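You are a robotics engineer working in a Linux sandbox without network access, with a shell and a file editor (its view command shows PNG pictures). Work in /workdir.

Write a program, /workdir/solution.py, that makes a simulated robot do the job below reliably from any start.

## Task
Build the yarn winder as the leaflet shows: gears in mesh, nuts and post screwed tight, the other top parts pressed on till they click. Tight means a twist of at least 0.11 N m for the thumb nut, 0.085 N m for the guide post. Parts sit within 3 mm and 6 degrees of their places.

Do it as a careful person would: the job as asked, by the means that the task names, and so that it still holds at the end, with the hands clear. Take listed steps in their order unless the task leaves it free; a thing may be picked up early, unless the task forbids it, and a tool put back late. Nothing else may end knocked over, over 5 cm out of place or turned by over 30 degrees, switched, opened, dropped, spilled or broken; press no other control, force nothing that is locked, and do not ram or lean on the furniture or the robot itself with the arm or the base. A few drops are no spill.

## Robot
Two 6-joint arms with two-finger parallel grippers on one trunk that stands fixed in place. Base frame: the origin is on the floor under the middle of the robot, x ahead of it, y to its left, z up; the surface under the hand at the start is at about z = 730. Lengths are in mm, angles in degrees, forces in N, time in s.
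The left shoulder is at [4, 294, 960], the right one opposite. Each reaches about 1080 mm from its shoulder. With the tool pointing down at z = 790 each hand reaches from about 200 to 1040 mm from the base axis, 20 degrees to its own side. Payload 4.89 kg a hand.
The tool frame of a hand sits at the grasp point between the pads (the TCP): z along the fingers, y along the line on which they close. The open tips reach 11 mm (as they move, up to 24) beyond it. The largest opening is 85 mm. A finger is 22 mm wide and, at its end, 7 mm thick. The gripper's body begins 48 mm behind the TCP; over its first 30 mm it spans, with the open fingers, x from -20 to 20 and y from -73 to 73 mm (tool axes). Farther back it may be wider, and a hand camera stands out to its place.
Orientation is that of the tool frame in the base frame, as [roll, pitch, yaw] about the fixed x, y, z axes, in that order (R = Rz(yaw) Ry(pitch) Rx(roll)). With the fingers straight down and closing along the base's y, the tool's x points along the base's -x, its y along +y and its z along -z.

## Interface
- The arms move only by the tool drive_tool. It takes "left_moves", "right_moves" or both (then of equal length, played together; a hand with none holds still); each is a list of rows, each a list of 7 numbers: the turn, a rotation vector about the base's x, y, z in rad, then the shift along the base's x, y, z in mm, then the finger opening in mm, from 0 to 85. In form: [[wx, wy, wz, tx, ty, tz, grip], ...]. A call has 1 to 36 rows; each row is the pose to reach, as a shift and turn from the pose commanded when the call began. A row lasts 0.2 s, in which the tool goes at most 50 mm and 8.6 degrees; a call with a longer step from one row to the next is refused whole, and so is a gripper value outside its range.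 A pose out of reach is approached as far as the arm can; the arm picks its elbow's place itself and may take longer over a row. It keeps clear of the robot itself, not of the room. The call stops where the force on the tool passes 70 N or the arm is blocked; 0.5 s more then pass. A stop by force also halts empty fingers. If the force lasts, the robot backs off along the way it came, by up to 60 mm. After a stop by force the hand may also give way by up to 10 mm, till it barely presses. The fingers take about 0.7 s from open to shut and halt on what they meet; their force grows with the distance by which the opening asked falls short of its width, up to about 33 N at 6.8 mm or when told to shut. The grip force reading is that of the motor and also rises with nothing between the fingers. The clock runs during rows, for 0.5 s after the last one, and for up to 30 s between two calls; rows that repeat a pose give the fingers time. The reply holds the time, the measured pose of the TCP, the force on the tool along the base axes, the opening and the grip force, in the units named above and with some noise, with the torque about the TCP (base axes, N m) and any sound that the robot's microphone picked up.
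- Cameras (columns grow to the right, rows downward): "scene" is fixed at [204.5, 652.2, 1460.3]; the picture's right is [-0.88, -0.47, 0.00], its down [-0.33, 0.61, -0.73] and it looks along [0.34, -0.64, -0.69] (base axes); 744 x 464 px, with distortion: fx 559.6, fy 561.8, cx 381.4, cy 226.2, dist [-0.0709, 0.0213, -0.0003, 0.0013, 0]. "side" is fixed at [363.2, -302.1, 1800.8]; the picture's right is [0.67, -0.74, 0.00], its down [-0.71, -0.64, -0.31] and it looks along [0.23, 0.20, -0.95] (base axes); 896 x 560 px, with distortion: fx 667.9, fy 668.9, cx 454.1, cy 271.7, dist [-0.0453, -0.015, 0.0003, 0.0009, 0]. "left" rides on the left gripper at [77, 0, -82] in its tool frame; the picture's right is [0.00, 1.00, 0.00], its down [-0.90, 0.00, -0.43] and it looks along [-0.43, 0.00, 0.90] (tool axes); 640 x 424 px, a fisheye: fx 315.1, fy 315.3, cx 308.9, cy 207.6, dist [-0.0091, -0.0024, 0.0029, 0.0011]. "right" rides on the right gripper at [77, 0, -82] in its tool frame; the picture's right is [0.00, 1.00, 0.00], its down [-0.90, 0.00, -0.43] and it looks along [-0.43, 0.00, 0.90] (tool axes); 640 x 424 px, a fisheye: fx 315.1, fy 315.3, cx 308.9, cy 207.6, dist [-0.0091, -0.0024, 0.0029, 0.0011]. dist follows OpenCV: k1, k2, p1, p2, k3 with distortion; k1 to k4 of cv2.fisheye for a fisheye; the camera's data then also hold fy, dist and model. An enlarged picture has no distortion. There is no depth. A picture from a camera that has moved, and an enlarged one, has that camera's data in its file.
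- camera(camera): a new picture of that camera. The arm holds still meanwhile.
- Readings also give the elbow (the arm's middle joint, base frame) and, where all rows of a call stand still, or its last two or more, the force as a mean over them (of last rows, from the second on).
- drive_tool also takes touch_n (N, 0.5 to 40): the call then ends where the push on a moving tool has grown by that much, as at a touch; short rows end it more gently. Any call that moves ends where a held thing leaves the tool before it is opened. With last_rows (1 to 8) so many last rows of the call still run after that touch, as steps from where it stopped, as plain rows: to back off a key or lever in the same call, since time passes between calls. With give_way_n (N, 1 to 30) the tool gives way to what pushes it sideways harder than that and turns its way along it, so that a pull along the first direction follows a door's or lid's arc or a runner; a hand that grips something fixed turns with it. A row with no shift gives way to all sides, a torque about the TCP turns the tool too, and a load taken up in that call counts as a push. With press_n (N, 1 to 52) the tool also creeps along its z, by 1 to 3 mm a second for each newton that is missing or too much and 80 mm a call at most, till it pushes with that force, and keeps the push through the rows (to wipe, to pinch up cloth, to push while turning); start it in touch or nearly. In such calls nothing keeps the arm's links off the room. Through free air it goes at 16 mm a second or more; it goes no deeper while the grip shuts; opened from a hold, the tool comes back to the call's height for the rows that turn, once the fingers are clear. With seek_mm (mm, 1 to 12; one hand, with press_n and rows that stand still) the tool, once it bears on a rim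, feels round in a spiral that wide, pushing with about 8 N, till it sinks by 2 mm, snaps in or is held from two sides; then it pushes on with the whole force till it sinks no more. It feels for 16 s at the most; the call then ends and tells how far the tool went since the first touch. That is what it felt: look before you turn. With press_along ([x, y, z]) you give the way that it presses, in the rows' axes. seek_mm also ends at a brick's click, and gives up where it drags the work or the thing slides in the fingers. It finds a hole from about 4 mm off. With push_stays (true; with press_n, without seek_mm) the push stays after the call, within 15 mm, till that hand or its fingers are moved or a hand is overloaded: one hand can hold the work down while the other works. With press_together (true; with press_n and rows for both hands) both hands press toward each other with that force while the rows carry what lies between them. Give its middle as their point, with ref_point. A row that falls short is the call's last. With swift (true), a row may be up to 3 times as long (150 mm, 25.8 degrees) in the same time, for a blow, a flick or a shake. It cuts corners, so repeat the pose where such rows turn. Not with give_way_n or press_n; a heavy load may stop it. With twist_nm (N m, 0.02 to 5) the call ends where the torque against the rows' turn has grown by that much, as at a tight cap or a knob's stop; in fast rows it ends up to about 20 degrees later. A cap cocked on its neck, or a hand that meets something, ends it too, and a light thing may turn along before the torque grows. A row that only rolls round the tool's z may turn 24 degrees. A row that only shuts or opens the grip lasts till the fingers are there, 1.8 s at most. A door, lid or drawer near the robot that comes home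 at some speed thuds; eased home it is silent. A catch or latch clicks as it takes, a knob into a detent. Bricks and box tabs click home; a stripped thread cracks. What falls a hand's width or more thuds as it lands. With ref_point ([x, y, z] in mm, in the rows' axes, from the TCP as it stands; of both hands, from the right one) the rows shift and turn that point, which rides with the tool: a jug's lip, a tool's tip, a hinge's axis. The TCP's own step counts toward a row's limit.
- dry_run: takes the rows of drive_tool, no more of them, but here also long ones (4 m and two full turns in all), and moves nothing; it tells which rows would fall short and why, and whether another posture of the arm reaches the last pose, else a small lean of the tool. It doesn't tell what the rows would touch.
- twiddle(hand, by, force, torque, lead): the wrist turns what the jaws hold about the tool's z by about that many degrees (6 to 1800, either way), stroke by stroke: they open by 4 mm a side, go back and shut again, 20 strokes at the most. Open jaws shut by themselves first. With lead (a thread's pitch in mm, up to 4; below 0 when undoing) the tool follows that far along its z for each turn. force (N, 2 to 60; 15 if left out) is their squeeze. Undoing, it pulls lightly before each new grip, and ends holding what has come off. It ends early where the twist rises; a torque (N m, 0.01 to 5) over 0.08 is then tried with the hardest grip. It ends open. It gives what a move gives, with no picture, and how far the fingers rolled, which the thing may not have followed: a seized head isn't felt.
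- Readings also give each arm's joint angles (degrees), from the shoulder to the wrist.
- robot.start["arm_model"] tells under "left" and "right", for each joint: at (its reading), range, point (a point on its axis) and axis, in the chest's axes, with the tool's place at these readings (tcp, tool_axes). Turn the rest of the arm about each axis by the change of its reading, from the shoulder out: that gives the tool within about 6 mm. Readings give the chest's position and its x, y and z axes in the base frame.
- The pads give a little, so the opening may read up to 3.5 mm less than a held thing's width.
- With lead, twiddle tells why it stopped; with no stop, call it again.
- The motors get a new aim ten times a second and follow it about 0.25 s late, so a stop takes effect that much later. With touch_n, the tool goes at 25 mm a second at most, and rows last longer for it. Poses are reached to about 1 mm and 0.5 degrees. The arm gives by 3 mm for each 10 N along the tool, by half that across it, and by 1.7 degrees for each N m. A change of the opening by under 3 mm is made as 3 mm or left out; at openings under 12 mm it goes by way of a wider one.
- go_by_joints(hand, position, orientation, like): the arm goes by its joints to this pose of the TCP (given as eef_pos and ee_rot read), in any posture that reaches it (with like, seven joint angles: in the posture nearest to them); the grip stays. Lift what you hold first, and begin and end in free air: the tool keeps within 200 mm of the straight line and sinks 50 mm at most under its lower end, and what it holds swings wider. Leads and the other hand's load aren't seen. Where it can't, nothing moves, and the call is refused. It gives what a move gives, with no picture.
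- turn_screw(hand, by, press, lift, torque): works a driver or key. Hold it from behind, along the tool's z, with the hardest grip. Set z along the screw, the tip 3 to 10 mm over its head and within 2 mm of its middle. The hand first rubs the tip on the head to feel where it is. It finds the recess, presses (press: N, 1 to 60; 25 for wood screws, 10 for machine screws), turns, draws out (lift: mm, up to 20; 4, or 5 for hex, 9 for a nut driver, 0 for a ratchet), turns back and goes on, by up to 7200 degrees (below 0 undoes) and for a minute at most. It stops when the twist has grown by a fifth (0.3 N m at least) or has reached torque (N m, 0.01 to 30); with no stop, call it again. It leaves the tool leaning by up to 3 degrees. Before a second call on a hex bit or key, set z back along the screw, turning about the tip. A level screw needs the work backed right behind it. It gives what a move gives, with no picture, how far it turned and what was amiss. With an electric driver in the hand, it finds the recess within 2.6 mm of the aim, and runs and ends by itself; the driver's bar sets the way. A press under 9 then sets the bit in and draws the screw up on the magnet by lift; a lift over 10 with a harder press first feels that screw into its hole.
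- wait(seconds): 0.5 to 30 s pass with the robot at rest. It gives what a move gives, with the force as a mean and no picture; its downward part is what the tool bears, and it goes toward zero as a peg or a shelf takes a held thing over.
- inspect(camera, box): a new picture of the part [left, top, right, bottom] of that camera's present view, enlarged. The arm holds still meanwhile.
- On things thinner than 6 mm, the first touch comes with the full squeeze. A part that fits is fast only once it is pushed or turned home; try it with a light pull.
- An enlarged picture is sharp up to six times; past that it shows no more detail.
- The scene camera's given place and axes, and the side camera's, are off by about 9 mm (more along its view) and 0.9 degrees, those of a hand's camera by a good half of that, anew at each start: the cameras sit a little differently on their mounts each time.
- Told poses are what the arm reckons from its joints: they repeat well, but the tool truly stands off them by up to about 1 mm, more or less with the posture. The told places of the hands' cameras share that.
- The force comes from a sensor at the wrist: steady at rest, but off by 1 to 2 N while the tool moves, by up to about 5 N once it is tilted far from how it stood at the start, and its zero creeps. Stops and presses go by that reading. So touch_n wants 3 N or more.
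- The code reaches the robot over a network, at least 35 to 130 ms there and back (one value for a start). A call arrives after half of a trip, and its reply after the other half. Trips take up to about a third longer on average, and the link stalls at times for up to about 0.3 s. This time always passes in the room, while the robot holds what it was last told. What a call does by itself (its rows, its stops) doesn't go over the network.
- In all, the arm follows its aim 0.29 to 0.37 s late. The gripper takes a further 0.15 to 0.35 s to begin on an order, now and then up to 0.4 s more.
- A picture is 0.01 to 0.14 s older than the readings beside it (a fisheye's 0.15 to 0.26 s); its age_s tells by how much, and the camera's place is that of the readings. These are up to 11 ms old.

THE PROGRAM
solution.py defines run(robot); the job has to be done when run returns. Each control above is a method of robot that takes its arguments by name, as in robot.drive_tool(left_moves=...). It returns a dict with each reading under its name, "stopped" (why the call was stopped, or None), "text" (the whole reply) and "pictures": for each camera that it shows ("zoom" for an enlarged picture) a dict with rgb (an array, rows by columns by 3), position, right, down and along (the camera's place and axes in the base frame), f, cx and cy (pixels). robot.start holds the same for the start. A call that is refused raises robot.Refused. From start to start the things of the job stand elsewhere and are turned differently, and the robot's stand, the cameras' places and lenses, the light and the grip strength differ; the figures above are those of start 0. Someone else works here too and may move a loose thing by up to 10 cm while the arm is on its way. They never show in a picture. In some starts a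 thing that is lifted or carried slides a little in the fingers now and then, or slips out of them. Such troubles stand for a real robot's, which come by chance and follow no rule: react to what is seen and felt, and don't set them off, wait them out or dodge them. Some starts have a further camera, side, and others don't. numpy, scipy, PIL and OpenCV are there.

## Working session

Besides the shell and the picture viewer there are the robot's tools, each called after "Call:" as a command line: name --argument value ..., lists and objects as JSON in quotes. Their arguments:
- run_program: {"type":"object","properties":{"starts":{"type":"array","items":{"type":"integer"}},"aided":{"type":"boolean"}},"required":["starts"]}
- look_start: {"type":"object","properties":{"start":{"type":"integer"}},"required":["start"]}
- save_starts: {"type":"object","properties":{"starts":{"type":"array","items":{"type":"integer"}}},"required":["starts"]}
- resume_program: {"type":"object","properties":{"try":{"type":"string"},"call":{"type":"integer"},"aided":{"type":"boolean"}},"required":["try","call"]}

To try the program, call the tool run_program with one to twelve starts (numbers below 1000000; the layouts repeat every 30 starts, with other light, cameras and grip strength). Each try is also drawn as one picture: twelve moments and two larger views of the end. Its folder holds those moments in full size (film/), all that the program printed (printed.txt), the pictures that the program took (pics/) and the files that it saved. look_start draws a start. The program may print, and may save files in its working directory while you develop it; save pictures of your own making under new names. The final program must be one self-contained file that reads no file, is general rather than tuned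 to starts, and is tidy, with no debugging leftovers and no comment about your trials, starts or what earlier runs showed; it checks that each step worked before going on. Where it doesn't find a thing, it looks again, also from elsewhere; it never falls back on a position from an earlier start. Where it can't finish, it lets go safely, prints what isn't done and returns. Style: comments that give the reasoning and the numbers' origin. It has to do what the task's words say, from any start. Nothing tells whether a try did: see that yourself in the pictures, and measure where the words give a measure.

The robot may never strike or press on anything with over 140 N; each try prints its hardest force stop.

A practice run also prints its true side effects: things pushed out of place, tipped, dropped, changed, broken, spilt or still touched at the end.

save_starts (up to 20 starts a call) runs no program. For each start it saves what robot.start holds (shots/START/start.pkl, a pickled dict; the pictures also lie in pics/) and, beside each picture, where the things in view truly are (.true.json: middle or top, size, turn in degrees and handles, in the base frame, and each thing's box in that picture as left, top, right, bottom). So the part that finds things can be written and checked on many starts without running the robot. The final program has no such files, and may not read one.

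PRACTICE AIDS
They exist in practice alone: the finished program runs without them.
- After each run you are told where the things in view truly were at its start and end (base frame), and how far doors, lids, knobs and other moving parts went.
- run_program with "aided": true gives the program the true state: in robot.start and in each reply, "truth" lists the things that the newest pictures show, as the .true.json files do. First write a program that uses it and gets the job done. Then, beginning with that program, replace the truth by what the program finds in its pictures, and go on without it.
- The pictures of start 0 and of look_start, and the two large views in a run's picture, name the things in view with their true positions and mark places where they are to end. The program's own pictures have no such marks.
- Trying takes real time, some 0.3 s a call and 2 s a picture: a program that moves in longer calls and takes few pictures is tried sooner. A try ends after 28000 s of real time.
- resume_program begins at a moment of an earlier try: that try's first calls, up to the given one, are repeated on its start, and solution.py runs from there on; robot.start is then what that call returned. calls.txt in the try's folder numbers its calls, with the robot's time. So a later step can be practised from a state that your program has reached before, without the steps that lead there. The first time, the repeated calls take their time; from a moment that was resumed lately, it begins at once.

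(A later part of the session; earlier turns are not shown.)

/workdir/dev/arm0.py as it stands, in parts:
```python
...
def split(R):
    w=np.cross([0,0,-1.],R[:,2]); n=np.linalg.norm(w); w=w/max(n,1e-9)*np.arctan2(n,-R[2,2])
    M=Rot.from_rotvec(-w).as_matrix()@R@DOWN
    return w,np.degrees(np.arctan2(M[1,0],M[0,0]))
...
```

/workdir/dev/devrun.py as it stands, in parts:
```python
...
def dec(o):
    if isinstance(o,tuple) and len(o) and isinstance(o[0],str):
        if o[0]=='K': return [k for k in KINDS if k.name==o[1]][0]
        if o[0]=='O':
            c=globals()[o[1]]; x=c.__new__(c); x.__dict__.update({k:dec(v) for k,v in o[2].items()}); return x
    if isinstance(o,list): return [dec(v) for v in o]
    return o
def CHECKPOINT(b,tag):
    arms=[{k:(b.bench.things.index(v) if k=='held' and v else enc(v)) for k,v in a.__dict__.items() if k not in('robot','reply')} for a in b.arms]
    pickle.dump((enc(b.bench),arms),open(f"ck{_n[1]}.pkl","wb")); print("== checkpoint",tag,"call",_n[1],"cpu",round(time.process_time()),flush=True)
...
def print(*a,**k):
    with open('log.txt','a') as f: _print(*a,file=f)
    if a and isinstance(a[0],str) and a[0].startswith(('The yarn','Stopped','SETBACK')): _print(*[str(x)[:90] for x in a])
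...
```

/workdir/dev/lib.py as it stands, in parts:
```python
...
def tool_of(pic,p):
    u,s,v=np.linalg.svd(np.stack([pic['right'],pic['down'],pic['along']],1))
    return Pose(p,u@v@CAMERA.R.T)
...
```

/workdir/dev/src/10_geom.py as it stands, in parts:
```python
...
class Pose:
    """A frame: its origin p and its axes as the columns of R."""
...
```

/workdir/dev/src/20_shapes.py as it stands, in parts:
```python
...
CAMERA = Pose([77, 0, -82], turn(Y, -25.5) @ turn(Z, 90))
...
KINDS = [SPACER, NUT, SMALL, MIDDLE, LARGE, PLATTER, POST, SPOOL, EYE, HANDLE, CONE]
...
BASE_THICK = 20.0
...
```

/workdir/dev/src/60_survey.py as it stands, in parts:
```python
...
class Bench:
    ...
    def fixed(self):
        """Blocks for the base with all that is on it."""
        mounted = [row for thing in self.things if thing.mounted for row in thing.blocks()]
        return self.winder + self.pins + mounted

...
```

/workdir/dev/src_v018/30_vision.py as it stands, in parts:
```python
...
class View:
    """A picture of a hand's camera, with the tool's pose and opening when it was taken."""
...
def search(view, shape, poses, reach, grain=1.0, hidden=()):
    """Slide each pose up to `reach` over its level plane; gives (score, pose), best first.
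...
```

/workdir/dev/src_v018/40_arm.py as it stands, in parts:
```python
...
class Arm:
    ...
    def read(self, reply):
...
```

```bash
cd /workdir && sed -n 300,600p dev/src/80_build.py
```

```text
        if plan is None:
            self.lose(thing, "can't be taken where it lies")
        return purpose, *plan[1:]

    # -- Handling -------------------------------------------------------------------------------
    def approach(self, thing, step):
        """Bring a hand to just short of a part and measure the part from there; gives the plan."""
        if (thing.lying or not thing.kind.even) and not thing.perched:
            self.locate(self.viewpoint(thing.middle, 215), thing)
        for _ in range(3):
            purpose, arm, planned, goal = self.plan(thing, step)
            print("plan", purpose, arm.name, tuple(planned.way), round(planned.opening), goal.p.round())  # dev
            thing.pose = planned.tool @ planned.hold
            arm.jaws(planned.opening)
            self.go(arm, planned.hover)
            self.locate(arm, thing)
            for _, grasp in self.planner(arm, thing).grasps(thing.kind, thing.pose, [planned.way]):
                if np.linalg.norm(grasp.tool.p - planned.tool.p) < 8 and np.linalg.norm(grasp.tool.R - planned.tool.R) < 0.3:
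                    return purpose, arm, grasp, goal
        raise Setback(f"the {thing.kind.name} isn't seen the same way twice")

    def pick_up(self, arm, thing, grasp):
        if arm.asked != grasp.opening:
            arm.jaws(grasp.opening)
        arm.move(grasp.hover, grasp.tool + -30 * grasp.tool.axis, settle=0)
        if arm.move(grasp.tool, touch_n=6) and np.linalg.norm(arm.tool.p - grasp.tool.p) > 2.5:
            arm.move(grasp.hover)
            self.lose(thing, "has something in the fingers' way")
        reached = arm.tool
        gripped = arm.shut_on(grasp.width)
        print("grip", round(arm.opening, 1), round(grasp.width, 1), arm.reply[arm.name + "_gripper_force"], (reached.p - grasp.tool.p).round(1), arm.reply[arm.name + "_wrist_force"])  # dev
        if not gripped:
            arm.jaws(grasp.opening)
            arm.move(grasp.hover)
            self.lose(thing, "isn't what the jaws shut on")
        # The pads centre the part between them; else it sits as it lay.
        hold = reached.inv() @ thing.pose
        arm.held, arm.hold = thing, hold + (grasp.hold.p[1] - hold.p[1]) * Y
        if thing.perched:
            arm.move(arm.tool + 60 * Z, touch_n=15)         # off any pin that it has dropped onto
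        else:
            arm.move(arm.tool + 14 * Z)
        self.check_hold(arm)

    def check_hold(self, arm):
        """See how the part sits in the jaws now, as it may have slid or be gone; gives whether it is seen."""
        thing, kind = arm.held, arm.held.kind
        if arm.width - arm.opening > 4:
            thing.pose, arm.held = arm.tool @ arm.hold, None
            self.lose(thing, "slipped from the fingers")
        view = arm.look(arm.tool @ arm.hold @ kind.shape.middle, max(kind.radius, kind.height / 2) + 14)
        pose, support = fit_held(view, kind, view.tool @ arm.hold)
        HOLD(arm, view, pose, support)  # dev
        if support < 0.25:
            return False
        # Across the pads their own centring is surer than the picture.
        arm.hold = view.tool.inv() @ pose
        arm.hold = arm.hold + -(arm.hold @ kind.shape.middle)[1] * Y
        return True

    def set_down(self, arm, goal):
        """Put the held part on the table in this pose."""
        thing = arm.held
        self.go(arm, (goal + 20 * Z) @ arm.hold.inv())
        self.check_hold(arm)
        tool = goal @ arm.hold.inv()
        arm.move(tool + 14 * Z, settle=0)
        arm.move(tool + -10 * Z, step=3, touch_n=3.5)
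        print("set down", (arm.tool.p - tool.p).round(1), arm.reply["stopped"] is not None, arm.reply[arm.name + "_wrist_force"])  # dev
        thing.pose, thing.perched, arm.held = goal, goal is thing.pose and thing.perched, None
        arm.jaws(arm.width + 14)
        arm.move(arm.tool + -BACK * arm.tool.axis)

    # -- Putting together -----------------------------------------------------------------------
    def put_on(self, arm, step, goal):
        """Bring the held part over its pin and lower it as far as it goes under a light push."""
        above = goal + (step.length + 8) * Z
        self.go(arm, above @ arm.hold.inv())
        for attempt in range(3):
            if not self.check_hold(arm):
                raise Setback(f"the {step.kind.name} sits askew in the fingers")
            arm.sounds.clear()
            arm.move(above @ arm.hold.inv())
            if self.lower(arm, step, goal, 3 + 2 * attempt):
                return
            arm.move(arm.tool + (step.length + 8 - arm.height_over(goal)) * Z, touch_n=25)
            arm.move(above @ arm.hold.inv())
        raise Setback(f"the {step.kind.name} doesn't go onto its pin")

    def lower(self, arm, step, goal, seek):
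        """Lower the held part along its pin, feeling for the way where it sticks; gives whether it is down."""
        arm.move(arm.tool + (step.short - 3 - arm.height_over(goal)) * Z, step=4, touch_n=6)
        for attempt in range(3):
            left = arm.height_over(goal)
            print("put on", step.name, arm.name, (goal.inv() @ arm.tool @ arm.hold).p.round(2), arm.reply["stopped"], arm.reply[arm.name + "_wrist_force"])  # dev
            if left < step.rest + 1.8 or attempt == 2 or arm.width - arm.opening > 4:
                break
            if isinstance(step.kind.shape, Gear) and left < 12:
                # It stands tooth on tooth: rocked by a third of a tooth each way, it drops in.
                angles = step.kind.period / 3 * np.sin(np.linspace(0, 2 * np.pi, 25))
                arm.drive([arm.tool.turned(turn(Z, a), goal.p) for a in angles], press_n=5, press_along=[0, 0, -1])
            else:
                arm.drive([arm.tool] * 2, press_n=8, press_along=[0, 0, -1], seek_mm=seek)
        return left < step.rest + 1.8 and arm.width - arm.opening < 4

    def centre(self, arm, step, goal, left):
        """Stand the open hand upright round a part that is on its pin, `left` over its seat."""
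        width, height = step.kind.grip
        if arm.asked < width + 6:
            arm.jaws(width + 10)
        arm.move(Pose(goal @ ((left + height + fingertip(width)) * Z), upright(arm.tool.R)), touch_n=8)
        arm.hold = arm.tool.inv() @ (goal + left * Z)

    def screw(self, arm, step, goal):
        """Turn the part down till it is tight; gives whether it is. The hand ends open."""
        left = arm.height_over(goal)
        if angle_between(arm.tool.axis, -Z) > 1.5 or np.linalg.norm((arm.tool.p - goal.p)[:2]) > 1.2:
            self.centre(arm, step, goal, left)
        for _ in range(6):
            # 1.6 times the twist asked for, as the sensor is noisy; the pitch of M6 is 1 mm.
            reply = arm.call("twiddle", hand=arm.name, by=1800, lead=1.0, torque=1.6 * step.torque)
            arm.asked = arm.opening
            print("twiddle", (goal.inv() @ arm.tool @ arm.hold).p.round(2), reply["fingers rolled"], reply["stopped"], np.degrees(lean_and_yaw(arm.tool.R)[0]).round(1))  # dev
            if "torque asked" in (reply["stopped"] or ""):
                return True
            left = max(0.0, left - abs(reply["fingers rolled"]) / 360)
            self.centre(arm, step, goal, left)
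        return False

    def press(self, arm, forces):
        """Press down with these forces in turn until the part clicks; gives whether it has."""
        for force in forces:
            if "snap" not in arm.sounds:
                arm.drive([arm.tool] * 8, press_n=force, press_along=[0, 0, -1])
                print("press", force, arm.tool.p.round(2), arm.reply["stopped"], arm.reply[arm.name + "_wrist_force"])  # dev
        arm.move(arm.tool + 0.3 * max(arm.force[2] - 2, 0) * Z)     # ease off: the arm gives 3 mm per 10 N
        return "snap" in arm.sounds

    def push(self, arm, step, goal):
        """Press on the part's top with the fingertips, which can't slip as the pads do."""
        kind, start = step.kind, arm.tool
        arm.jaws(max(0, 2 * kind.shape.radii[-1] - 14))         # the 7 mm tips end at its rim
        top = Pose(goal @ ((kind.height + fingertip(arm.asked)) * Z), upright(arm.tool.R))
        arm.move(top + 12 * Z)
        arm.move(top + -2 * Z, step=3, touch_n=5)
        clicked = self.press(arm, (20, 27, 34, 40))             # push fits take 30 N at the most
        arm.move(start)
        arm.jaws(kind.grip[0] + 10)
        return clicked

    def seen_height(self, arm, step, goal):
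        """How far over its seat the picture shows a part on its pin; None if it isn't clear."""
        kind = step.kind
        view = arm.look(goal @ kind.shape.middle, max(kind.radius, kind.height / 2) + 16)
        pose, support = fit_mounted(view, kind, goal, min(step.length, 16), self.bench.fixed())
        print("seen", step.name, (goal.inv() @ pose).p.round(2), round(heading((goal.inv() @ pose).R[:, 0]), 1), round(support, 2), TRUTH(kind, pose))  # dev
        DEBUG(view, kind.shape, pose, "seen")  # dev
        return pose.p[2] - goal.p[2] if support > 0.25 else None

    def let_go(self, arm, step, goal):
        """Open the hand and lift it off the part on its pin."""
        arm.held = None
        arm.jaws(step.kind.grip[0] + 10)
        arm.move(Pose([*arm.tool.p[:2], goal.p[2] + max(step.kind.height, step.length) + 42], arm.tool.R))

    def fasten(self, arm, step, goal):
        """Screw or press the part home, let go of it, and see that it is down."""
        thing, kind = arm.held, step.kind
        for _ in range(3):
            # The pads begin to slip along a part at 20 N.
            fast = self.screw(arm, step, goal) if step.torque else not step.click or self.press(arm, (14, 19))
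            if step.pin == "crank pin":
                goal = self.wind_back(arm, goal)
            self.let_go(arm, step, goal)
            if step.click and not fast:
                fast = self.push(arm, step, goal)
            left = self.seen_height(arm, step, goal)
            down = left is None or left < 3
            if not (fast and down):
                self.centre(arm, step, goal, max(step.short, step.rest if left is None else left))
                if not arm.shut_on(kind.grip[0]):
                    self.let_go(arm, step, goal)
                    self.lose(thing, "isn't on its pin")
                arm.held = thing
                if not down:
                    self.lower(arm, step, goal, 2)
                    continue
                self.pull(arm, step)
                self.let_go(arm, step, goal)
            thing.pose, thing.mounted = goal, True
            return
        self.let_go(arm, step, goal)
        thing.pose, thing.mounted = goal, True
        raise Failure(f"the {kind.name} is on its pin, but doesn't go home")

    def pull(self, arm, step):
        """Try with a light pull a part that is down but hasn't been felt to take hold."""
        thing = arm.held
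        if arm.move(arm.tool + (step.length + 8) * Z, step=1.5, touch_n=6):
            print("pull held", arm.reply["stopped"], arm.reply[arm.name + "_wrist_force"])  # dev
            return
        if thing.kind.even:
            # Its ends look alike, but the catch is in one of them: it was on its head.
            thing.pose, arm.hold, thing.tried = flipped(thing.kind, thing.pose), flipped(thing.kind, arm.hold), True
        raise Setback(f"the {thing.kind.name} doesn't take hold on its pin")

    def follow_crank(self, step):
        """The handle's step with the crank pin where it is now: work on the axles turns the gears."""
        gear = next(thing for thing in self.bench.things if thing.kind is LARGE)
        arm = self.viewpoint(gear.middle + 36 * Z, 180)
        view = arm.look(gear.middle, 62)
        gear.pose = refine(view, LARGE.shape, find_crank(view, gear.pose, 3), motions([X, Y], [3 * Z]), 1.0)[0]
        DEBUG(view, LARGE.shape, gear.pose, "crank")  # dev
        step = copy.copy(step)
        step.place = PINS["right axle"] * [1, 1, 0] + arm.base.R.T @ gear.pose.R @ CRANK + step.place[2] * Z
        print("crank", round(heading(gear.pose.R[:, 0]), 1), step.place.round(1), TRUTH(LARGE, gear.pose))  # dev
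        return step

    def wind_back(self, arm, goal):
        """With the handle on its pin, turn the crank outward again; gives the handle's new goal."""
        axle, start = arm.base @ PINS["right axle"], arm.tool
        crank = (start @ arm.hold.p - axle) * [1, 1, 0]
        angle = wrap(heading(arm.base @ PINS["crank pin"] - axle) - heading(crank))
        if abs(angle) > 1.5:
            angles = np.r_[np.linspace(0, angle, 3 + int(abs(angle) / 6))[1:], angle]
            arm.drive([start + (turn(Z, a) @ crank - crank) for a in angles], touch_n=10)
            print("wound", round(angle, 1), arm.reply["stopped"], arm.reply[arm.name + "_wrist_force"])  # dev
        return goal + (arm.tool @ arm.hold.p - goal.p) * [1, 1, 0]

    def mount(self, step):
        """Carry out one step of the leaflet."""
        if step.pin == "crank pin":
            step = self.follow_crank(step)
        if not self.bench.loose(step.kind):
            self.look_for(step.kind, self.bench.base.p)
        if not self.bench.loose(step.kind):
            raise Setback(f"no {step.kind.name} is to be seen")
        thing = min(self.bench.loose(step.kind), key=lambda thing: np.linalg.norm(thing.middle - self.bench.base.p))
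        if not (step.click or step.torque) and np.linalg.norm(thing.pose.p - self.bench.base @ step.place) < 4:
            thing.mounted = True        # it has dropped onto its own place
            return
        for _ in range(5):
            purpose, arm, grasp, goal = self.approach(thing, step)
            self.pick_up(arm, thing, grasp)
            if purpose == "mount":
                self.put_on(arm, step, goal)
                CHECKPOINT(self, "put")  # dev
                return self.fasten(arm, step, goal)
            self.set_down(arm, goal)
        raise Setback(f"the {step.kind.name} doesn't stay standing")

    # -- Setbacks -------------------------------------------------------------------------------
    def free_hands(self):
        """Put back what a hand still holds where it was taken from."""
        for arm in self.arms:
            if arm.held:
                arm.jaws(arm.asked)
                self.check_hold(arm)
                self.set_down(arm, arm.held.pose)

    def persist(self, action, *arguments):
        """Do something; after a setback free the hands, find what is lost and try again."""
        self.spread = 0.0
        for attempt in range(ATTEMPTS):
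            try:
                self.free_hands()
                while self.lost:
                    thing = self.lost.pop()
                    self.look_for(thing.kind, thing.middle)
                return action(*arguments)
            except Setback as setback:
                print("SETBACK", setback)  # dev
                self.spread, reason = min(80.0, 25.0 * attempt), str(setback)
        raise Failure(reason)

    def withdraw(self):
        """Leave the hands empty and well clear of the winder."""
        with contextlib.suppress(Setback):
            self.free_hands()
        for arm in self.arms:
            with contextlib.suppress(Setback):
                if self.bench and not arm.held:
                    self.park(arm)


def run(robot):
    builder, left = Builder(robot), list(STEPS)
    try:
        builder.persist(builder.survey)
        CHECKPOINT(builder, "survey")  # dev
        while left:
            builder.persist(builder.mount, left[0])
            CHECKPOINT(builder, left[0].name)  # dev
            left.pop(0)
        print("The yarn winder is built.")
    except Failure as failure:
        print(f"Stopped because {failure}. Not done: {', '.join(step.name for step in left)}.")
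    builder.withdraw()
```

```bash
cd /workdir && cat dev/lib.py dev/devrun.py dev/inject.py dev/build.sh dev/log.sh dev/dbg.py dev/perch.py dev/resume.sh dev/r2.py
```

```text
import glob,pickle,sys,json
for _f in sorted(glob.glob('/workdir/dev/src/[0-8]*.py')): exec(compile(open(_f).read(),_f,'exec'))
def tool_of(pic,p):
    u,s,v=np.linalg.svd(np.stack([pic['right'],pic['down'],pic['along']],1))
    return Pose(p,u@v@CAMERA.R.T)
def draw(view,shape,pose,im=None,col=(255,0,255),hidden=()):
    im=view.pic['rgb'].copy() if im is None else im
    for u,v in view.contour(shape,pose,hidden)[1]: cv2.circle(im,(int(round(u*8)),int(round(v*8))),6,col,-1,cv2.LINE_AA,3)
    return im
def sheet(ims,f,w=4,sz=None):
    if sz: ims=[cv2.resize(i,sz,interpolation=cv2.INTER_AREA) for i in ims]
    while len(ims)%w: ims.append(ims[0]*0)
    cv2.imwrite(f,np.vstack([np.hstack(ims[i:i+w]) for i in range(0,len(ims),w)])[...,::-1])
def dbg(run,n):
    f=glob.glob(f'/workdir/runs/{run}/dbg{n:03d}*.pkl')[0]
    pic,tp,tR,cp,cR,op,p,R=pickle.load(open(f,'rb'))
    tool=Pose(tp,tR); return View(pic,tool,tool.inv()@Pose(cp,cR),op),Pose(p,R)
import pickle,time
_n=[0,0]; _truth=[None]
TN={'spacer':'gear spacer','platter':'yarn platter'}
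def TRUTH(kind,pose):
    T=_truth[0]
    if not T: return ''
    T=T['things'] if isinstance(T,dict) else T
    c=pose@(kind.shape.middle+(4*Z if kind is LARGE else 0.5*Z if kind is EYE else 0))
    ts=[t for t in T if t['name']==TN.get(kind.name,kind.name)]
    if not ts: return 'T:none'
    t=min(ts,key=lambda t:np.linalg.norm(t['centre']-c))
    return f"T:{(np.array(t['centre'])-c).round(1)} tilt {t['tilt']}/{angle_between(pose.axis,Z):.0f} yaw {t['yaw']}/{heading(pose.R[:,0]):.0f}"
def HOLD(arm,view,fitted,support):
    pose=view.tool@arm.hold; kind=arm.held.kind
    print("hold",kind.name,round(support,2),((fitted@kind.shape.middle-pose@kind.shape.middle)@arm.tool.R).round(2),np.degrees(Rotation.from_matrix(fitted.R@pose.R.T).as_rotvec()@arm.tool.R).round(1),round(arm.opening,1),TRUTH(kind,fitted),'dbg',_n[0]+1)
    DEBUG(view,kind.shape,fitted)
def DEBUG(view,shape,pose,tag=""):
    im=view.pic['rgb'].copy()
    for u,v in view.contour(shape,pose)[1]: cv2.circle(im,(int(round(u*8)),int(round(v*8))),8,(255,0,255),-1,cv2.LINE_AA,3)
    _n[0]+=1; cv2.imwrite(f"dbg{_n[0]:03d}{tag}.jpg",im[...,::-1])
    pickle.dump((view.pic,view.tool.p,view.tool.R,view.cam.p,view.cam.R,view.opening,pose.p,pose.R),open(f"dbg{_n[0]:03d}{tag}.pkl","wb"))
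def enc(o):
    if isinstance(o,Kind): return ('K',o.name)
    if isinstance(o,(Pose,Thing,Bench)): return ('O',type(o).__name__,{k:enc(v) for k,v in o.__dict__.items()})
    if isinstance(o,list): return [enc(v) for v in o]
    return o
def dec(o):
    if isinstance(o,tuple) and len(o) and isinstance(o[0],str):
        if o[0]=='K': return [k for k in KINDS if k.name==o[1]][0]
        if o[0]=='O':
            c=globals()[o[1]]; x=c.__new__(c); x.__dict__.update({k:dec(v) for k,v in o[2].items()}); return x
    if isinstance(o,list): return [dec(v) for v in o]
    return o
def CHECKPOINT(b,tag):
    arms=[{k:(b.bench.things.index(v) if k=='held' and v else enc(v)) for k,v in a.__dict__.items() if k not in('robot','reply')} for a in b.arms]
    pickle.dump((enc(b.bench),arms),open(f"ck{_n[1]}.pkl","wb")); print("== checkpoint",tag,"call",_n[1],"cpu",round(time.process_time()),flush=True)
def RESTORE(robot):
    b=Builder(Counted(robot)); _n[1]=CALL
    R=b.arms[0].robot; R.start={'pictures':{n:R.camera(camera=n)['pictures'][n] for n in('left','right')}}
    bench,arms=pickle.loads(CK); b.bench=dec(bench)
    if isinstance(b.bench.pins,dict): b.bench.pins=list(b.bench.pins.values())
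    for a,d in zip(b.arms,arms):
        for k,v in d.items():
            if k not in('tool','opening'): setattr(a,k,b.bench.things[v] if k=='held' and v is not None else dec(v))
    return b
def GO_ON(b,last=None):
    for step in STEPS[sum(t.mounted for t in b.bench.things):last]:
        b.persist(b.mount,step); CHECKPOINT(b,step.name)
    b.withdraw()
class Counted:
    def __init__(s,r): s._r=r
    def __getattr__(s,k):
        f=getattr(s._r,k)
        if k in('start','Refused'): return f
        def g(**a):
            _n[1]+=1; r=f(**a)
            if r.get('truth') and k in('camera','inspect'): _truth[0]=r['truth']
            if r.get('heard'): print('   [',_n[1],'heard',r['heard'],']')
            if r.get('stopped') and k=='drive_tool' and not('touch_n' in a or 'press_n' in a) or 'left the tool' in (r.get('stopped') or ''): print('   [',_n[1],'stopped',r['stopped'],r['left_eef_pos'],r['right_eef_pos'],']')
            return r
        return g
def SHOW(r,tag=""):
    print("##",tag,r["text"].replace("\n"," | ")[:900])
def STATE(a,tag=""):
    r=a.reply; print("##",tag,"t",r["clock"],"p",a.tool.p.round(2),"yaw",round(lean_and_yaw(a.tool.R)[1],1),"lean",np.degrees(lean_and_yaw(a.tool.R)[0]).round(1),"F",r[a.name+"_wrist_force"],"T",r[a.name+"_torque"],"open",a.opening,r[a.name+"_gripper_force"],"stop",r["stopped"])
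_print=print
def print(*a,**k):
    with open('log.txt','a') as f: _print(*a,file=f)
    if a and isinstance(a[0],str) and a[0].startswith(('The yarn','Stopped','SETBACK')): _print(*[str(x)[:90] for x in a])
def PERCHED(b,arm,views,kind,score,pose):
    _n[0]+=1
    T=_truth[0]; T=T['things'] if isinstance(T,dict) else T
    pickle.dump((kind.name,[(v.pic,v.tool.p,v.tool.R,v.opening) for v in views],(arm.mount.p,arm.mount.R),(arm.base.p,arm.base.R),b.bench.fixed(),T),open(f"perch{_n[0]:03d}.pkl","wb"))
    print("perched",kind.name,_n[0],len(views),round(score,2),(arm.base.inv()@pose@kind.shape.middle).round(1),TRUTH(kind,pose))
_run=run
def run(robot): _run(Counted(robot))
# dev only: let parts drop over the winder at random
_travel=Builder.travel
_rng=[None]; _dropped=collections.Counter()
def travel(self,arm,goal):
    if _rng[0] is None: _rng[0]=np.random.default_rng(int(abs(arm.tool.p).sum()*10)%100000+SEED)
    rng=_rng[0]
    if arm.held and self.bench and clearance(np.r_[goal.p[:2],740,0][None],self.bench.winder)<0 and _dropped[arm.held.kind.name]<(2 if arm.held.kind is NUT else 1) and rng.random()<P_DROP.get(arm.held.kind,0.8):
        _dropped[arm.held.kind.name]+=1
        load=placed(arm.hold,Thing(arm.held.kind,Pose([0,0,0])).balls())
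        corners=self.planner(arm).route(arm.tool,goal,arm.opening,load)
        if corners:
            poses=[p for a,b in zip([arm.tool]+corners,corners) for p in glide(arm.side,a,b,8,8)]
            over=[i for i,p in enumerate(poses) if clearance(np.r_[p.p[:2],740,0][None],self.bench.winder)<12]
            i=over[-1] if rng.random()<0.15 else rng.choice(over)
            way=poses[:i+1]; way=way[::-1][::1][::-1]
            for k in range(0,len(way),20): arm.drive(way[k:k+20]+([way[-1]] if k+20>=len(way) else []))
            print("INJECT",arm.held.kind.name,(arm.base.inv()@arm.tool@arm.hold).p.round())
            a=arm.asked; arm.jaws(arm.width+8); 
            arm.move(arm.tool+25*Z); arm.jaws(a)
            raise Setback("injected")
    return _travel(self,arm,goal)
Builder.travel=travel
#!/bin/bash
# usage: build.sh [extra files]
cd /workdir; cat dev/src/[0-8]*.py "$@" > solution.py; python3 -m py_compile solution.py
#!/bin/bash
f=/workdir/runs/$1/log.txt; [ -f $f ] || f=/workdir/runs/$1/printed.txt
grep -v "^   same" $f | sed -E 's/stopped in row [0-9]+ \((left|right) hand\): the force on the tool changed by as much as was asked[^[]*/TOUCH /; s/stopped in row [0-9]+ \((left|right) hand\): it sank and bears[^[]*/SANK /; s/; the commanded pose is now the measured one//; s/the twist at the wrist rose to the torque asked for/TIGHT/; s/ +/ /g' | cut -c1-${2:-170}
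import sys,glob,cv2,numpy as np
run=sys.argv[1]; fs=sorted(glob.glob(f'/workdir/runs/{run}/dbg*.jpg'))
if len(sys.argv)>2: fs=[f for f in fs if int(f.split('dbg')[1][:3]) in eval(sys.argv[2])]
sz=int(sys.argv[3]) if len(sys.argv)>3 else 320; w=min(len(fs),1920//sz)
ims=[cv2.putText(cv2.resize(cv2.imread(f),(sz,sz),interpolation=cv2.INTER_AREA),f.split('dbg')[1][:-4],(4,16),0,.5,(0,255,255)) for f in fs]
while len(ims)%w: ims.append(ims[0]*0)
cv2.imwrite('/tmp/o.png',np.vstack([np.hstack(ims[i:i+w]) for i in range(0,len(ims),w)]))
exec(open('/workdir/dev/lib.py').read())
import time
TN={'spacer':'gear spacer','platter':'yarn platter'}
def loadp(f):
    name,vs,m,b,fixed,T=pickle.load(open(f,'rb'))
    kind=[k for k in KINDS if k.name==name][0]; base=Pose(*b)
    views=[View(pic,Pose(p,R),Pose(*m),op) for pic,p,R,op in vs]
    ts=[t for t in T if t['name']==TN.get(name,name)]
    ts=[(base.inv()@np.array(t['centre'],float),t['tilt']) for t in ts]
    ts=[(c,t) for c,t in ts if -115<c[0]<115 and -170<c[1]<225 and clearance(np.r_[base@c,0][None],fixed[6:])>0]
    return kind,views,base,fixed,ts
def test(f,show=None):
    kind,views,base,fixed,ts=loadp(f); t=time.process_time()
    score,pose=fit_perched(views,kind,base,fixed)
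    c=base.inv()@pose@kind.shape.middle
    print(f[14:],kind.name,round(score,2),c.round(1),round(angle_between(pose.axis,Z)),'truth',[((x-c).round(1).tolist(),tl) for x,tl in ts],round(time.process_time()-t,1),flush=True)
    if show is not None:
        for v in views[:8:2]:
            im=draw(v,kind.shape,pose); u=v.project(base@(ts[0][0] if ts else c)).astype(int); h=130
            im=np.pad(im,((h,h),(h,h),(0,0))); u=np.clip(u,0,v.size-1); show.append(im[u[1]:u[1]+2*h,u[0]:u[0]+2*h])
if __name__=='__main__':
    ims=[]
    for f in sys.argv[1:]: test(f if f.startswith('/') else '/workdir/'+f,ims)
    sheet(ims,'/tmp/o.png',8 if len(ims)>12 else 4,(200,200) if len(ims)>12 else None)
#!/bin/bash
# usage: resume.sh RUN CALL script  : embeds the checkpoint
cd /workdir
python3 - "$@" <<'EOP'
import sys,base64
d=open(f"/workdir/runs/{sys.argv[1]}/ck{sys.argv[2]}.pkl","rb").read()
open("/tmp/ck.py","w").write(f"import base64,io\nCK=base64.b64decode({base64.b64encode(d)!r})\nCALL={sys.argv[2]}\n")
EOP
dev/build.sh dev/devrun.py /tmp/ck.py "$3"
def run(robot): GO_ON(RESTORE(robot))
```

```bash
cd /workdir && grep -n "" runs/020_start8/log.txt | cut -c1-200 | tail -70
```

```text
126:== checkpoint large gear on the right axle call 247 cpu 66
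127:locate thumb nut right [554.4  30.3 735.5] 0.59 T:[0.6 0.7 0.5] tilt 0/0 yaw 73.0/0
128:plan mount right (60, 0, 0, False) 38 [670. -33. 782.]
129:locate thumb nut right [554.5  30.  735.5] 0.67 T:[0.5 1.  0.5] tilt 0/0 yaw 73.0/0
130:grip 24.2 24 34.8 [ 0.1 -0.6  0. ] [-0.2, -1.0, -0.8]
131:   same 0.75 slid 0.65 [-1.3  0.3  1.9] 0.03
132:   same 0.75 slid 0.4 [-2.3  0.9  6. ] 0.09
133:hold thumb nut 0.75 [0.11 0.24 0.16] [-0.  0.  0.] 24.2 T:[-0.1  1.2  1. ] tilt 0/0 yaw 73.0/-0 dbg 26
134:   same 0.79 slid 0.79 [-0.   0.2  0. ] 0.0
135:   same 0.79 slid 0.43 [-2.5  0.9  5.9] 0.09
136:hold thumb nut 0.79 [-0.05  0.25  0.  ] [ 0.  -0.1 -0. ] 24.2 T:[-0.4  1.8  1.1] tilt 0/0 yaw 73.0/-0 dbg 27
137:put on thumb nut on the middle axle right [-0.09 -0.14  5.31] stopped in row 6 (right hand): the force on the tool changed by as much as was asked; the commanded pose now lies on the row's line, a
138:== checkpoint put call 262 cpu 68
139:twiddle [-0.34 -0.12  2.01] 1090.0 None [-0.   0.8  0. ]
140:twiddle [-0.03 -0.24 -0.02] 900.0 None [-0.4  0.1  0. ]
141:twiddle [ 0.31 -0.29  0.  ] 128.0 the twist at the wrist rose to the torque asked for [-0.  0.  0.]
142:seen thumb nut on the middle axle [ 0.15  0.09 -1.23] -0.0 0.58 T:[-0.2  1.1  2.4] tilt 0/0 yaw 79.0/0
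143:== checkpoint thumb nut on the middle axle call 270 cpu 68
144:locate thumb nut left [628.5 325.3 735.9] 0.67 T:[ 0.5 -0.3  0.1] tilt 0/0 yaw -38.0/0
145:plan mount left (0, 0, 0, False) 38 [ 670. -105.  783.]
146:locate thumb nut left [628.5 324.7 735.9] 0.61 T:[0.5 0.3 0.1] tilt 0/0 yaw -38.0/0
147:grip 22.6 24 41.4 [-0.   0.1  0. ] [0.4, 0.0, 0.9]
148:   same 0.73 slid 0.73 [-1.3 -0.1  1.9] 0.03
149:   same 0.73 slid 0.36 [-2.6 -0.4  5.8] 0.09
150:hold thumb nut 0.73 [ 0.14 -0.16  0.2 ] [-0.   0.1 -0. ] 22.6 T:[0.6 0.5 0.9] tilt 0/0 yaw -37.0/0 dbg 29
151:INJECT thumb nut [ -1. -51. 112.]
152:SETBACK injected
153:SETBACK the thumb nut slipped from the fingers
154:perched thumb nut 30 8 0.6 [-105.9   -2.3  -13.5] T:[ 0.  -0.3  0.1] tilt 180/178 yaw -5.0/25
155:looked for thumb nut [] [[670.0, -33.0, 789.0], [748.0, 364.0, 736.0], [564.0, -49.0, 737.0]]
156:plan shift left (315, 0, 0, False) 38 [ 505. -166.  742.]
157:grip 22.6 24 42.4 [ 0.4 -0.4  0.2] [0.1, 0.0, 0.9]
158:   same 0.53 slid 0.6 [-1.7 -0.2  3.7] 0.06
159:   same 0.53 slid 0.42 [ 1.1 -0.5 10. ] 0.11
160:hold thumb nut 0.53 [ 0.99 -0.06  0.01] [ 0.  -0.1 -0. ] 22.6 T:[ 1.2 -1.5 -1. ] tilt 180/178 yaw -9.0/25 dbg 31
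161:   same 0.54 slid 0.63 [-1.3 -0.2  2.2] 0.04
162:   same 0.54 slid 0.39 [-0.5 -0.5  9.7] 0.12
163:hold thumb nut 0.54 [0.09 0.09 0.08] [-0.  0. -0.] 22.6 T:[ 0.7 -1.8 -1. ] tilt 178/180 yaw -9.0/25 dbg 32
164:set down [ 0.5 -0.3  1.9] True [0.2, -0.2, 1.9]
165:locate thumb nut right [ 506.3 -168.7  735.5] 0.56 T:[-0.3  0.7 19.5] tilt 178/0 yaw -9.0/0
166:plan mount right (330, 0, 0, False) 38 [ 670. -106.  782.]
167:locate thumb nut right [ 502.5 -167.6  741. ] 0.3 T:[ 3.5 -0.4 14. ] tilt 178/90 yaw -9.0/-17
168:plan stand right (180, 58, 0, False) 38 [ 505. -166.  729.]
169:locate thumb nut right [ 514.3 -170.1  741. ] 0.39 T:[-8.3  2.1 14. ] tilt 178/90 yaw -9.0/168
170:plan stand right (180, 58, 0, False) 38 [ 505. -166.  729.]
171:locate thumb nut right [ 499.1 -166.4  741. ] 0.39 T:[ 6.9 -1.6 14. ] tilt 178/90 yaw -9.0/-15
172:SETBACK the thumb nut isn't seen the same way twice
173:locate thumb nut right [ 507.6 -169.4  735.5] 0.41 T:[-1.6  1.4 19.5] tilt 178/0 yaw -9.0/0
174:plan mount right (30, 0, 0, False) 38 [ 670. -106.  782.]
175:locate thumb nut right [ 503.3 -172.2  741. ] 0.3 T:[ 2.7  4.2 14. ] tilt 178/90 yaw -9.0/47
176:plan stand left (180, 58, 0, False) 38 [ 505. -166.  729.]
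177:locate thumb nut left [ 511.1 -161.8  741.4] 0.42 T:[-5.1 -6.2 13.6] tilt 178/90 yaw -9.0/-129
178:plan stand right (180, 58, 0, False) 38 [ 505. -166.  729.]
179:locate thumb nut right [ 504.6 -171.9  735.5] 0.37 T:[ 1.4  3.9 19.5] tilt 178/0 yaw -9.0/0
180:SETBACK the thumb nut isn't seen the same way twice
181:locate thumb nut right [ 506.6 -168.3  735.5] 0.63 T:[-0.6  0.3 19.5] tilt 178/0 yaw -9.0/0
182:plan mount right (330, 0, 0, False) 38 [ 670. -106.  782.]
183:locate thumb nut right [ 505.1 -168.6  741. ] 0.26 T:[ 0.9  0.6 14. ] tilt 178/90 yaw -9.0/151
184:SETBACK the thumb nut isn't where it was
185:looked for thumb nut [] [[670.0, -33.0, 789.0], [748.0, 364.0, 736.0], [506.0, -168.0, 736.0]]
186:locate thumb nut right [ 506.4 -167.1  735.5] 0.44 T:[-0.4 -0.9 19.5] tilt 178/0 yaw -9.0/0
187:plan mount right (45, 0, 0, False) 38 [ 670. -106.  782.]
188:locate thumb nut right [ 505.7 -169.8  735.5] 0.52 T:[ 0.3  1.8 19.5] tilt 178/0 yaw -9.0/0
189:grip 24.2 24 42.2 [-0.9  0.3  0. ] [-0.9, -0.2, 0.0]
190:   same 0.48 slid 0.5 [-1.   0.4  2. ] 0.03
191:   same 0.48 slid 0.5 [-2.7  0.4  5.7] 0.09
192:hold thumb nut 0.48 [1.29 0.21 0.32] [-0.   0.1  0. ] 24.2 T:[2.5 2.6 1.2] tilt 180/0 yaw -9.0/-0 dbg 34
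193:INJECT thumb nut [-72. -87.  67.]
194:SETBACK injected
195:Stopped because injected. Not done: thumb nut on the right axle, platter on the tall axle, thumb nut on the tall axle, guide post on the front stud, tension spool on the rear pin, guide eye on the
```

```bash
cd /workdir && ls runs/020_start8/pics | head -8; ls runs/020_start8/pics | wc -l; ls runs/020_start8/pics | tail -30; sed -n 270,290p runs/020_start8/calls.txt | cut -c1-200; cat runs/020_start8/pics/$(ls runs/020_start8/pics | grep json | tail -5 | head -1)
```

```text
000_left.json
000_left.png
000_right.json
000_right.png
000_scene.json
000_scene.png
000_side.json
000_side.png
224
360_zoom.json
360_zoom.png
367_zoom.json
367_zoom.png
370_zoom.json
370_zoom.png
375_zoom.json
375_zoom.png
379_zoom.json
379_zoom.png
382_zoom.json
382_zoom.png
385_zoom.json
385_zoom.png
390_zoom.json
390_zoom.png
396_zoom.json
396_zoom.png
399_zoom.json
399_zoom.png
402_zoom.json
402_zoom.png
406_right.json
406_right.png
408_zoom.json
408_zoom.png
411_zoom.json
411_zoom.png
416_zoom.json
416_zoom.png
270 611.2 s inspect
271 614.8 s drive_tool
272 617.5 s drive_tool
273 617.5 s inspect
274 619.9 s drive_tool
275 621.4 s drive_tool
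276 621.4 s inspect
277 622.7 s drive_tool
278 624.8 s drive_tool
279 627.2 s drive_tool
280 628.3 s drive_tool
281 628.3 s inspect
282 633.3 s drive_tool
283 638.0 s drive_tool
284 642.7 s drive_tool
285 645.2 s drive_tool
286 646.7 s drive_tool
287 647.8 s drive_tool
288 649.3 s drive_tool
289 650.4 s drive_tool
290 652.3 s drive_tool
{"position": [440.6, -130.6, 905.6], "right": [0.5041, 0.8636, 0.0028], "down": [0.7792, -0.4562, 0.4298], "along": [0.3725, -0.2145, -0.9029], "f": 1604.1, "cx": 281.5, "cy": 358.2, "age_s": 0.249}
```

```bash
cd /workdir && dev/log.sh 020_start10 | tail -50; echo; dev/log.sh 020_start4 | tail -40
```

```text
locate thumb nut right [741.9 42.9 736.6] 0.7 T:[ 0.1 0.1 -0.6] tilt 0/0 yaw -177.0/0
plan mount right (60, 0, 0, False) 38 [ 670. -133. 783.]
locate thumb nut right [742.7 42.5 742.1] 0.3 T:[-0.7 0.5 -6.1] tilt 0/90 yaw -177.0/-130
plan shift right (180, 90, 0, False) 38 [ 510. -142. 742.]
locate thumb nut right [742. 42.8 736.5] 0.64 T:[-0. 0.2 -0.5] tilt 0/0 yaw -177.0/0
plan mount right (60, 0, 0, False) 38 [ 670. -133. 783.]
locate thumb nut right [742.3 42.6 736.5] 0.66 T:[-0.3 0.4 -0.5] tilt 0/0 yaw -177.0/0
grip 23.9 24 27.4 [ 0.5 -0.4 -0.8] [-0.5, -0.1, 0.5]
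hold thumb nut 0.72 [0.46 0.28 0.06] [ 0. 0.2 -0. ] 23.9 T:[-0.4 1.1 -0.1] tilt 0/0 yaw -178.0/0 dbg 20
hold thumb nut 0.79 [-0.06 0.32 0.03] [ 0. 0.1 -0. ] 23.9 T:[ 0.1 0.2 -0.1] tilt 0/0 yaw -178.0/0 dbg 21
put on thumb nut on the middle axle right [-0.19 -0.13 5.89] TOUCH [-0.9, -0.2, 0.8]
== checkpoint put call 178 cpu 34
twiddle [0.12 0.29 3.4 ] 1100.0 None [-0.3 -0.5 0. ]
twiddle [ 0.38 -0. 1.64] 900.0 None [ 0.1 -0.1 0. ]
twiddle [0.11 0.11 0.54] 136.0 TIGHT [ 0. -0.1 0. ]
seen thumb nut on the middle axle [ 0.01 -0.01 -0.41] 0.0 0.57 T:[-0.4 0.7 -0.4] tilt 0/0 yaw -178.0/-0
== checkpoint thumb nut on the middle axle call 186 cpu 34
locate thumb nut left [807.3 176.7 736.9] 0.68 T:[-0.3 0.3 -0.9] tilt 0/0 yaw 160.0/0
plan mount left (345, 0, 0, False) 38 [ 670. -205. 784.]
locate thumb nut left [806.8 176.8 736.9] 0.62 T:[ 0.2 0.2 -0.9] tilt 0/0 yaw 160.0/0
grip 22.9 24 25.7 [-0.1 0. 0. ] [-0.8, -0.2, 0.9]
hold thumb nut 0.71 [-0.08 -0.08 0.03] [0. 0.2 0. ] 22.9 T:[ 0.2 0.1 -0.2] tilt 0/0 yaw 165.0/0 dbg 23
INJECT thumb nut [32. 31. 67.]
SETBACK injected
SETBACK the thumb nut slipped from the fingers
perched thumb nut 24 8 0.45 [ 95.9 37.4 -10.7] T:[-2.3 -0.1 1.6] tilt 90/121 yaw -73.0/-163
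looked for thumb nut [] [[670.0, -133.0, 790.0], [691.0, 292.0, 737.0], [766.0, -110.0, 741.0]]
plan shift right (0, -118, 0, False) 38 [ 499. -149. 742.]
grip 23.5 24.0 26.3 [-0.2 -0.5 -0.3] [-0.1, 0.2, 1.3]
hold thumb nut 0.57 [1.39 0.87 0.07] [ 0. -0.2 -0. ] 23.5 T:[-0.4 -1.4 -0.3] tilt 90/120 yaw -72.0/-163 dbg 25
hold thumb nut 0.66 [-0.1 1.21 -0.16] [ 0. 0.2 -0. ] 23.5 T:[-0.9 -0.9 0.2] tilt 120/91 yaw -17.0/154 dbg 26
set down [0.4 0.7 1.3] True [-1.0, -1.3, 2.2]
locate thumb nut right [ 498. -148.5 736.5] 0.71 T:[ 0. 0.5 -0.5] tilt 180/0 yaw 0.0/0
plan mount right (15, 0, 0, False) 38 [ 670. -206. 783.]
locate thumb nut right [ 494.5 -150.4 742.1] 0.27 T:[ 3.5 2.4 -6.1] tilt 180/90 yaw 0.0/16
SETBACK the thumb nut isn't where it was
looked for thumb nut [] [[670.0, -133.0, 790.0], [691.0, 292.0, 737.0], [497.0, -150.0, 737.0]]
locate thumb nut right [ 497.5 -149.5 736.6] 0.67 T:[ 0.5 1.5 -0.6] tilt 180/0 yaw 0.0/0
plan mount right (60, 0, 0, False) 38 [ 670. -206. 783.]
locate thumb nut right [ 498.2 -150.5 742. ] 0.29 T:[-0.2 2.5 -6. ] tilt 180/90 yaw 0.0/-128
SETBACK the thumb nut isn't where it was
looked for thumb nut [] [[670.0, -133.0, 790.0], [691.0, 292.0, 737.0], [498.0, -150.0, 737.0]]
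locate thumb nut right [ 497.7 -148.4 736.6] 0.73 T:[ 0.3 0.4 -0.6] tilt 180/0 yaw 0.0/0
plan mount right (0, 0, 0, False) 38 [ 670. -206. 783.]
locate thumb nut right [ 493.4 -149.7 742. ] 0.27 T:[ 4.6 1.7 -6. ] tilt 180/90 yaw 0.0/-3
SETBACK the thumb nut isn't where it was
looked for thumb nut [] [[670.0, -133.0, 790.0], [691.0, 292.0, 737.0], [497.0, -149.0, 737.0]]
locate thumb nut right [ 499.9 -153.2 742.1] 0.14 T:[-1.9 5.2 -6.1] tilt 180/90 yaw 0.0/-54
SETBACK the thumb nut isn't where it was
Stopped because the thumb nut isn't where it was. Not done: thumb nut on the right axle, platter on the tall axle, thumb nut on the tall axle, guide post on the front stu

== checkpoint large gear on the right axle call 224 cpu 48
locate thumb nut right [745.4 -79.3 736.4] 0.64 T:[ 0.6 -0.7 -0.4] tilt 0/0 yaw -6.0/0
plan mount right (30, 0, 0, False) 38 [ 620. -132. 783.]
locate thumb nut right [745.5 -79.3 736.4] 0.61 T:[ 0.5 -0.7 -0.4] tilt 0/0 yaw -6.0/0
grip 22.8 24 38.2 [ 0.4 -0. -0.5] [-0.5, -0.6, 0.7]
hold thumb nut 0.66 [0.09 0.21 0.14] [ 0. 0.1 -0. ] 22.8 T:[ 0. -0.1 0.3] tilt 0/0 yaw -6.0/0 dbg 25
hold thumb nut 0.65 [-0.03 0.22 -0.06] [-0. -0.2 0. ] 22.8 T:[0.1 0.3 0.3] tilt 0/0 yaw 24.0/30 dbg 26
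put on thumb nut on the middle axle right [ 0.44 -0.11 8.99] TOUCH [-2.5, -2.3, 0.4]
put on thumb nut on the middle axle right [0.1 0.1 5.39] SANK [-0.1, 0.4, 0.3]
== checkpoint put call 240 cpu 50
twiddle [0.46 0.14 3.8 ] 1100.0 None [ 0.2 -0.9 0. ]
twiddle [-0.25 0.09 0.54] 900.0 None [ 0.4 0.2 -0. ]
twiddle [-0.27 0.36 -0.5 ] 132.0 TIGHT [-0.1 -0. 0. ]
seen thumb nut on the middle axle [ 0. -0.04 -0.4 ] 0.0 0.61 T:[-0.2 -0.1 0.7] tilt 0/0 yaw 31.0/30
== checkpoint thumb nut on the middle axle call 248 cpu 50
locate thumb nut right [679.5 45.5 736.4] 0.53 T:[-0.5 -0.5 -0.4] tilt 0/0 yaw 51.0/0
plan mount right (75, 0, 0, False) 38 [ 620. -205. 783.]
locate thumb nut right [679. 45.3 736.4] 0.62 T:[-0. -0.3 -0.4] tilt 0/0 yaw 51.0/0
grip 23.6 24 38.1 [-0. 0.2 0.3] [-1.0, -0.9, 0.8]
hold thumb nut 0.66 [0.21 0.27 0.2 ] [ 0. 0.1 -0. ] 23.6 T:[ 0.5 0. -0.2] tilt 0/0 yaw 51.0/0 dbg 28
INJECT thumb nut [ -0. -58. 73.]
SETBACK injected
SETBACK the thumb nut slipped from the fingers
perched thumb nut 29 8 0.55 [ -0.4 -58.7 48.3] T:[ 0.5 -0.3 -2.7] tilt 0/176 yaw 29.0/178
looked for thumb nut [] [[620.0, -132.0, 790.0], [808.0, 140.0, 736.0], [620.0, -205.0, 799.0]]
plan shift right (60, -14, 0, False) 38 [ 455. -186. 743.]
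grip 23.2 24 39.1 [-0.6 -0. -0.8] [0.7, -2.4, 0.3]
hold thumb nut 0.66 [-0.14 0.08 2.17] [-0. -0.4 0. ] 23.2 T:[ 0.3 -0.6 -3.6] tilt 0/177 yaw 27.0/178 dbg 30
 [ 294 stopped stopped in row 4 (right hand): the held thing left the tool [379.6, 399.4, 1080.2] [514.8, -194.1, 835.1] ]
SETBACK the hand was stopped on its way: stopped in row 4 (right hand): the held thing left the tool
SETBACK the thumb nut slipped from the fingers
perched thumb nut 31 8 0.51 [ -0.2 -58.4 47.9] T:[ 0.3 -0.5 -2.3] tilt 0/179 yaw -1.0/129
looked for thumb nut [] [[620.0, -132.0, 790.0], [808.0, 140.0, 736.0], [620.0, -205.0, 799.0]]
plan shift right (75, -14, 0, False) 38 [ 455. -186. 743.]
grip 23.2 24 37.8 [ 0.4 -0.3 0.1] [-1.3, -0.4, 0.1]
hold thumb nut 0.63 [ 2.14 0.01 -0.71] [ 0. 0.3 -0. ] 23.2 T:[ 0.5 1.6 -4.9] tilt 0/179 yaw 1.0/129 dbg 32
 [ 323 stopped stopped in row 4 (right hand): the held thing left the tool [379.7, 399.8, 1079.4] [579.0, -202.3, 836.2] ]
SETBACK the hand was stopped on its way: stopped in row 4 (right hand): the held thing left the tool
SETBACK the thumb nut slipped from the fingers
Stopped because the thumb nut slipped from the fingers. Not done: thumb nut on the right axle, platter on the tall axle, thumb nut on the tall axle, guide post on the fro
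```

```bash
cd /workdir && cat > dev/locset.py <<'EOF'
exec(open('/workdir/dev/lib.py').read())
import re,os
from PIL import Image
src=open('/workdir/dev/devrun.py').read()
exec(src[src.index('def enc'):src.index('def CHECKPOINT')])
def cases(run):
    d=f'/workdir/runs/{run}/'
    f=d+'log.txt' if os.path.exists(d+'log.txt') else d+'printed.txt'
    ins=[int(l.split()[0]) for l in open(d+'calls.txt') if l.split()[-1]=='inspect']
    out=[];i=None;op=85;ck=None
    for l in open(f):
        m=re.match(r'== checkpoint .* call (\d+)',l)
        if m:
            c=int(m[1]); i=sum(k<=c for k in ins); ck=c; op=85; continue
        if i is None: continue
        if l.startswith('plan '): op=float(re.search(r'\) (\d+) ',l)[1])
        if l.startswith(('SETBACK','set down')): op=85
        if l.startswith(('hold ','seen ','crank ')): i+=1
        if l.startswith('perched'): i+=int(re.search(r' \d+ (\d+) ',l)[1])
        if l.startswith('locate'):
            m=re.match(r'locate (.*) (left|right) \[(.*?)\] ([\d.]+) T:\[(.*?)\] tilt (\d+)/(\d+) yaw (\S+)/',l)
            if m and i<len(ins):
                mid=np.array(m[3].split(),float); t=mid+np.array(m[5].split(),float)
                out.append(dict(run=run,call=ins[i],kind=m[1],arm=m[2],mid=mid,score=float(m[4]),true=t,tilt=int(m[6]),got=int(m[7]),yaw=float(m[8]),op=op,ck=ck))
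            i+=1
    return out
def load(c):
    d=f"/workdir/runs/{c['run']}/"
    bench,arms=pickle.load(open(d+f"ck{c['ck']}.pkl",'rb')); bench=dec(bench); a=arms[c['arm']=='right']
    if isinstance(bench.pins,dict): bench.pins=list(bench.pins.values())
    pic=json.load(open(d+f"pics/{c['call']:03d}_zoom.json")); pic['rgb']=np.array(Image.open(d+f"pics/{c['call']:03d}_zoom.png").convert('RGB'))
    tool=tool_of(pic,np.zeros(3)); tool=Pose(np.array(pic['position'])-tool.R@CAMERA.p,tool.R)
    view=View(pic,tool,dec(a['mount']),c['op'])
    return view,[k for k in KINDS if k.name==c['kind']][0],dec(a['base']).p[2]-BASE_THICK,bench.fixed()+bench.room
def allcases():
    return [c for r in sorted(os.listdir('/workdir/runs')) if int(r[:3])>=18 for c in cases(r)]
if __name__=='__main__':
    cs=allcases(); print(len(cs),collections.Counter(c['kind'] for c in cs))
    for c in cs:
        if abs(c['tilt']-c['got'])>25 and not(c['kind'] in('spacer','tension spool') and abs(c['tilt']-c['got'])>160) or c['score']<0.42: print(c['run'],c['call'],c['kind'],c['score'],c['tilt'],c['got'],c['op'])
EOF
python3 dev/locset.py
```

```text
427 Counter({'thumb nut': 79, 'spacer': 62, 'tension spool': 42, 'guide post': 40, 'guide eye': 36, 'crank handle': 36, 'small gear': 35, 'middle gear': 33, 'winding cone': 28, 'large gear': 22, 'platter': 14})
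018_start0 319 tension spool 0.37 90 90 44.0
018_start0 334 tension spool 0.39 90 90 85
018_start0 432 winding cone 0.41 0 0 53.0
018_start14 325 tension spool 0.4 90 90 85
018_start14 329 tension spool 0.37 90 90 29.0
018_start3 327 tension spool 0.41 90 90 85
018_start3 518 winding cone 0.4 0 0 53.0
018_start6 90 spacer 0.03 0 90 36.0
018_start6 558 winding cone 0.34 94 94 57.0
019_start8 224 small gear 0.41 107 107 38.0
019_start8 311 middle gear 0.23 180 0 85
019_start8 334 middle gear 0.23 180 0 85
019_start8 358 middle gear 0.23 180 0 85
020_start10 97 small gear 0.26 0 107 85
020_start10 163 thumb nut 0.3 0 90 38.0
020_start10 239 thumb nut 0.71 180 0 85
020_start10 242 thumb nut 0.27 180 90 38.0
020_start10 248 thumb nut 0.67 180 0 85
020_start10 251 thumb nut 0.29 180 90 38.0
020_start10 257 thumb nut 0.73 180 0 85
020_start10 260 thumb nut 0.27 180 90 38.0
020_start10 266 thumb nut 0.14 180 90 85
020_start5 836 guide eye 0.41 0 0 32.0
020_start8 323 thumb nut 0.56 178 0 85
020_start8 326 thumb nut 0.3 178 90 38.0
020_start8 330 thumb nut 0.39 178 90 38.0
020_start8 334 thumb nut 0.39 178 90 38.0
020_start8 337 thumb nut 0.41 178 0 85
020_start8 340 thumb nut 0.3 178 90 38.0
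020_start8 345 thumb nut 0.42 178 90 38.0
020_start8 350 thumb nut 0.37 178 0 38.0
020_start8 353 thumb nut 0.63 178 0 85
020_start8 356 thumb nut 0.26 178 90 38.0
020_start8 362 thumb nut 0.44 178 0 85
020_start8 365 thumb nut 0.52 178 0 38.0
020_start9 584 tension spool 0.39 90 90 85
020_start9 587 tension spool 0.37 90 90 44.0
020_start9 601 tension spool 0.39 90 90 85
```

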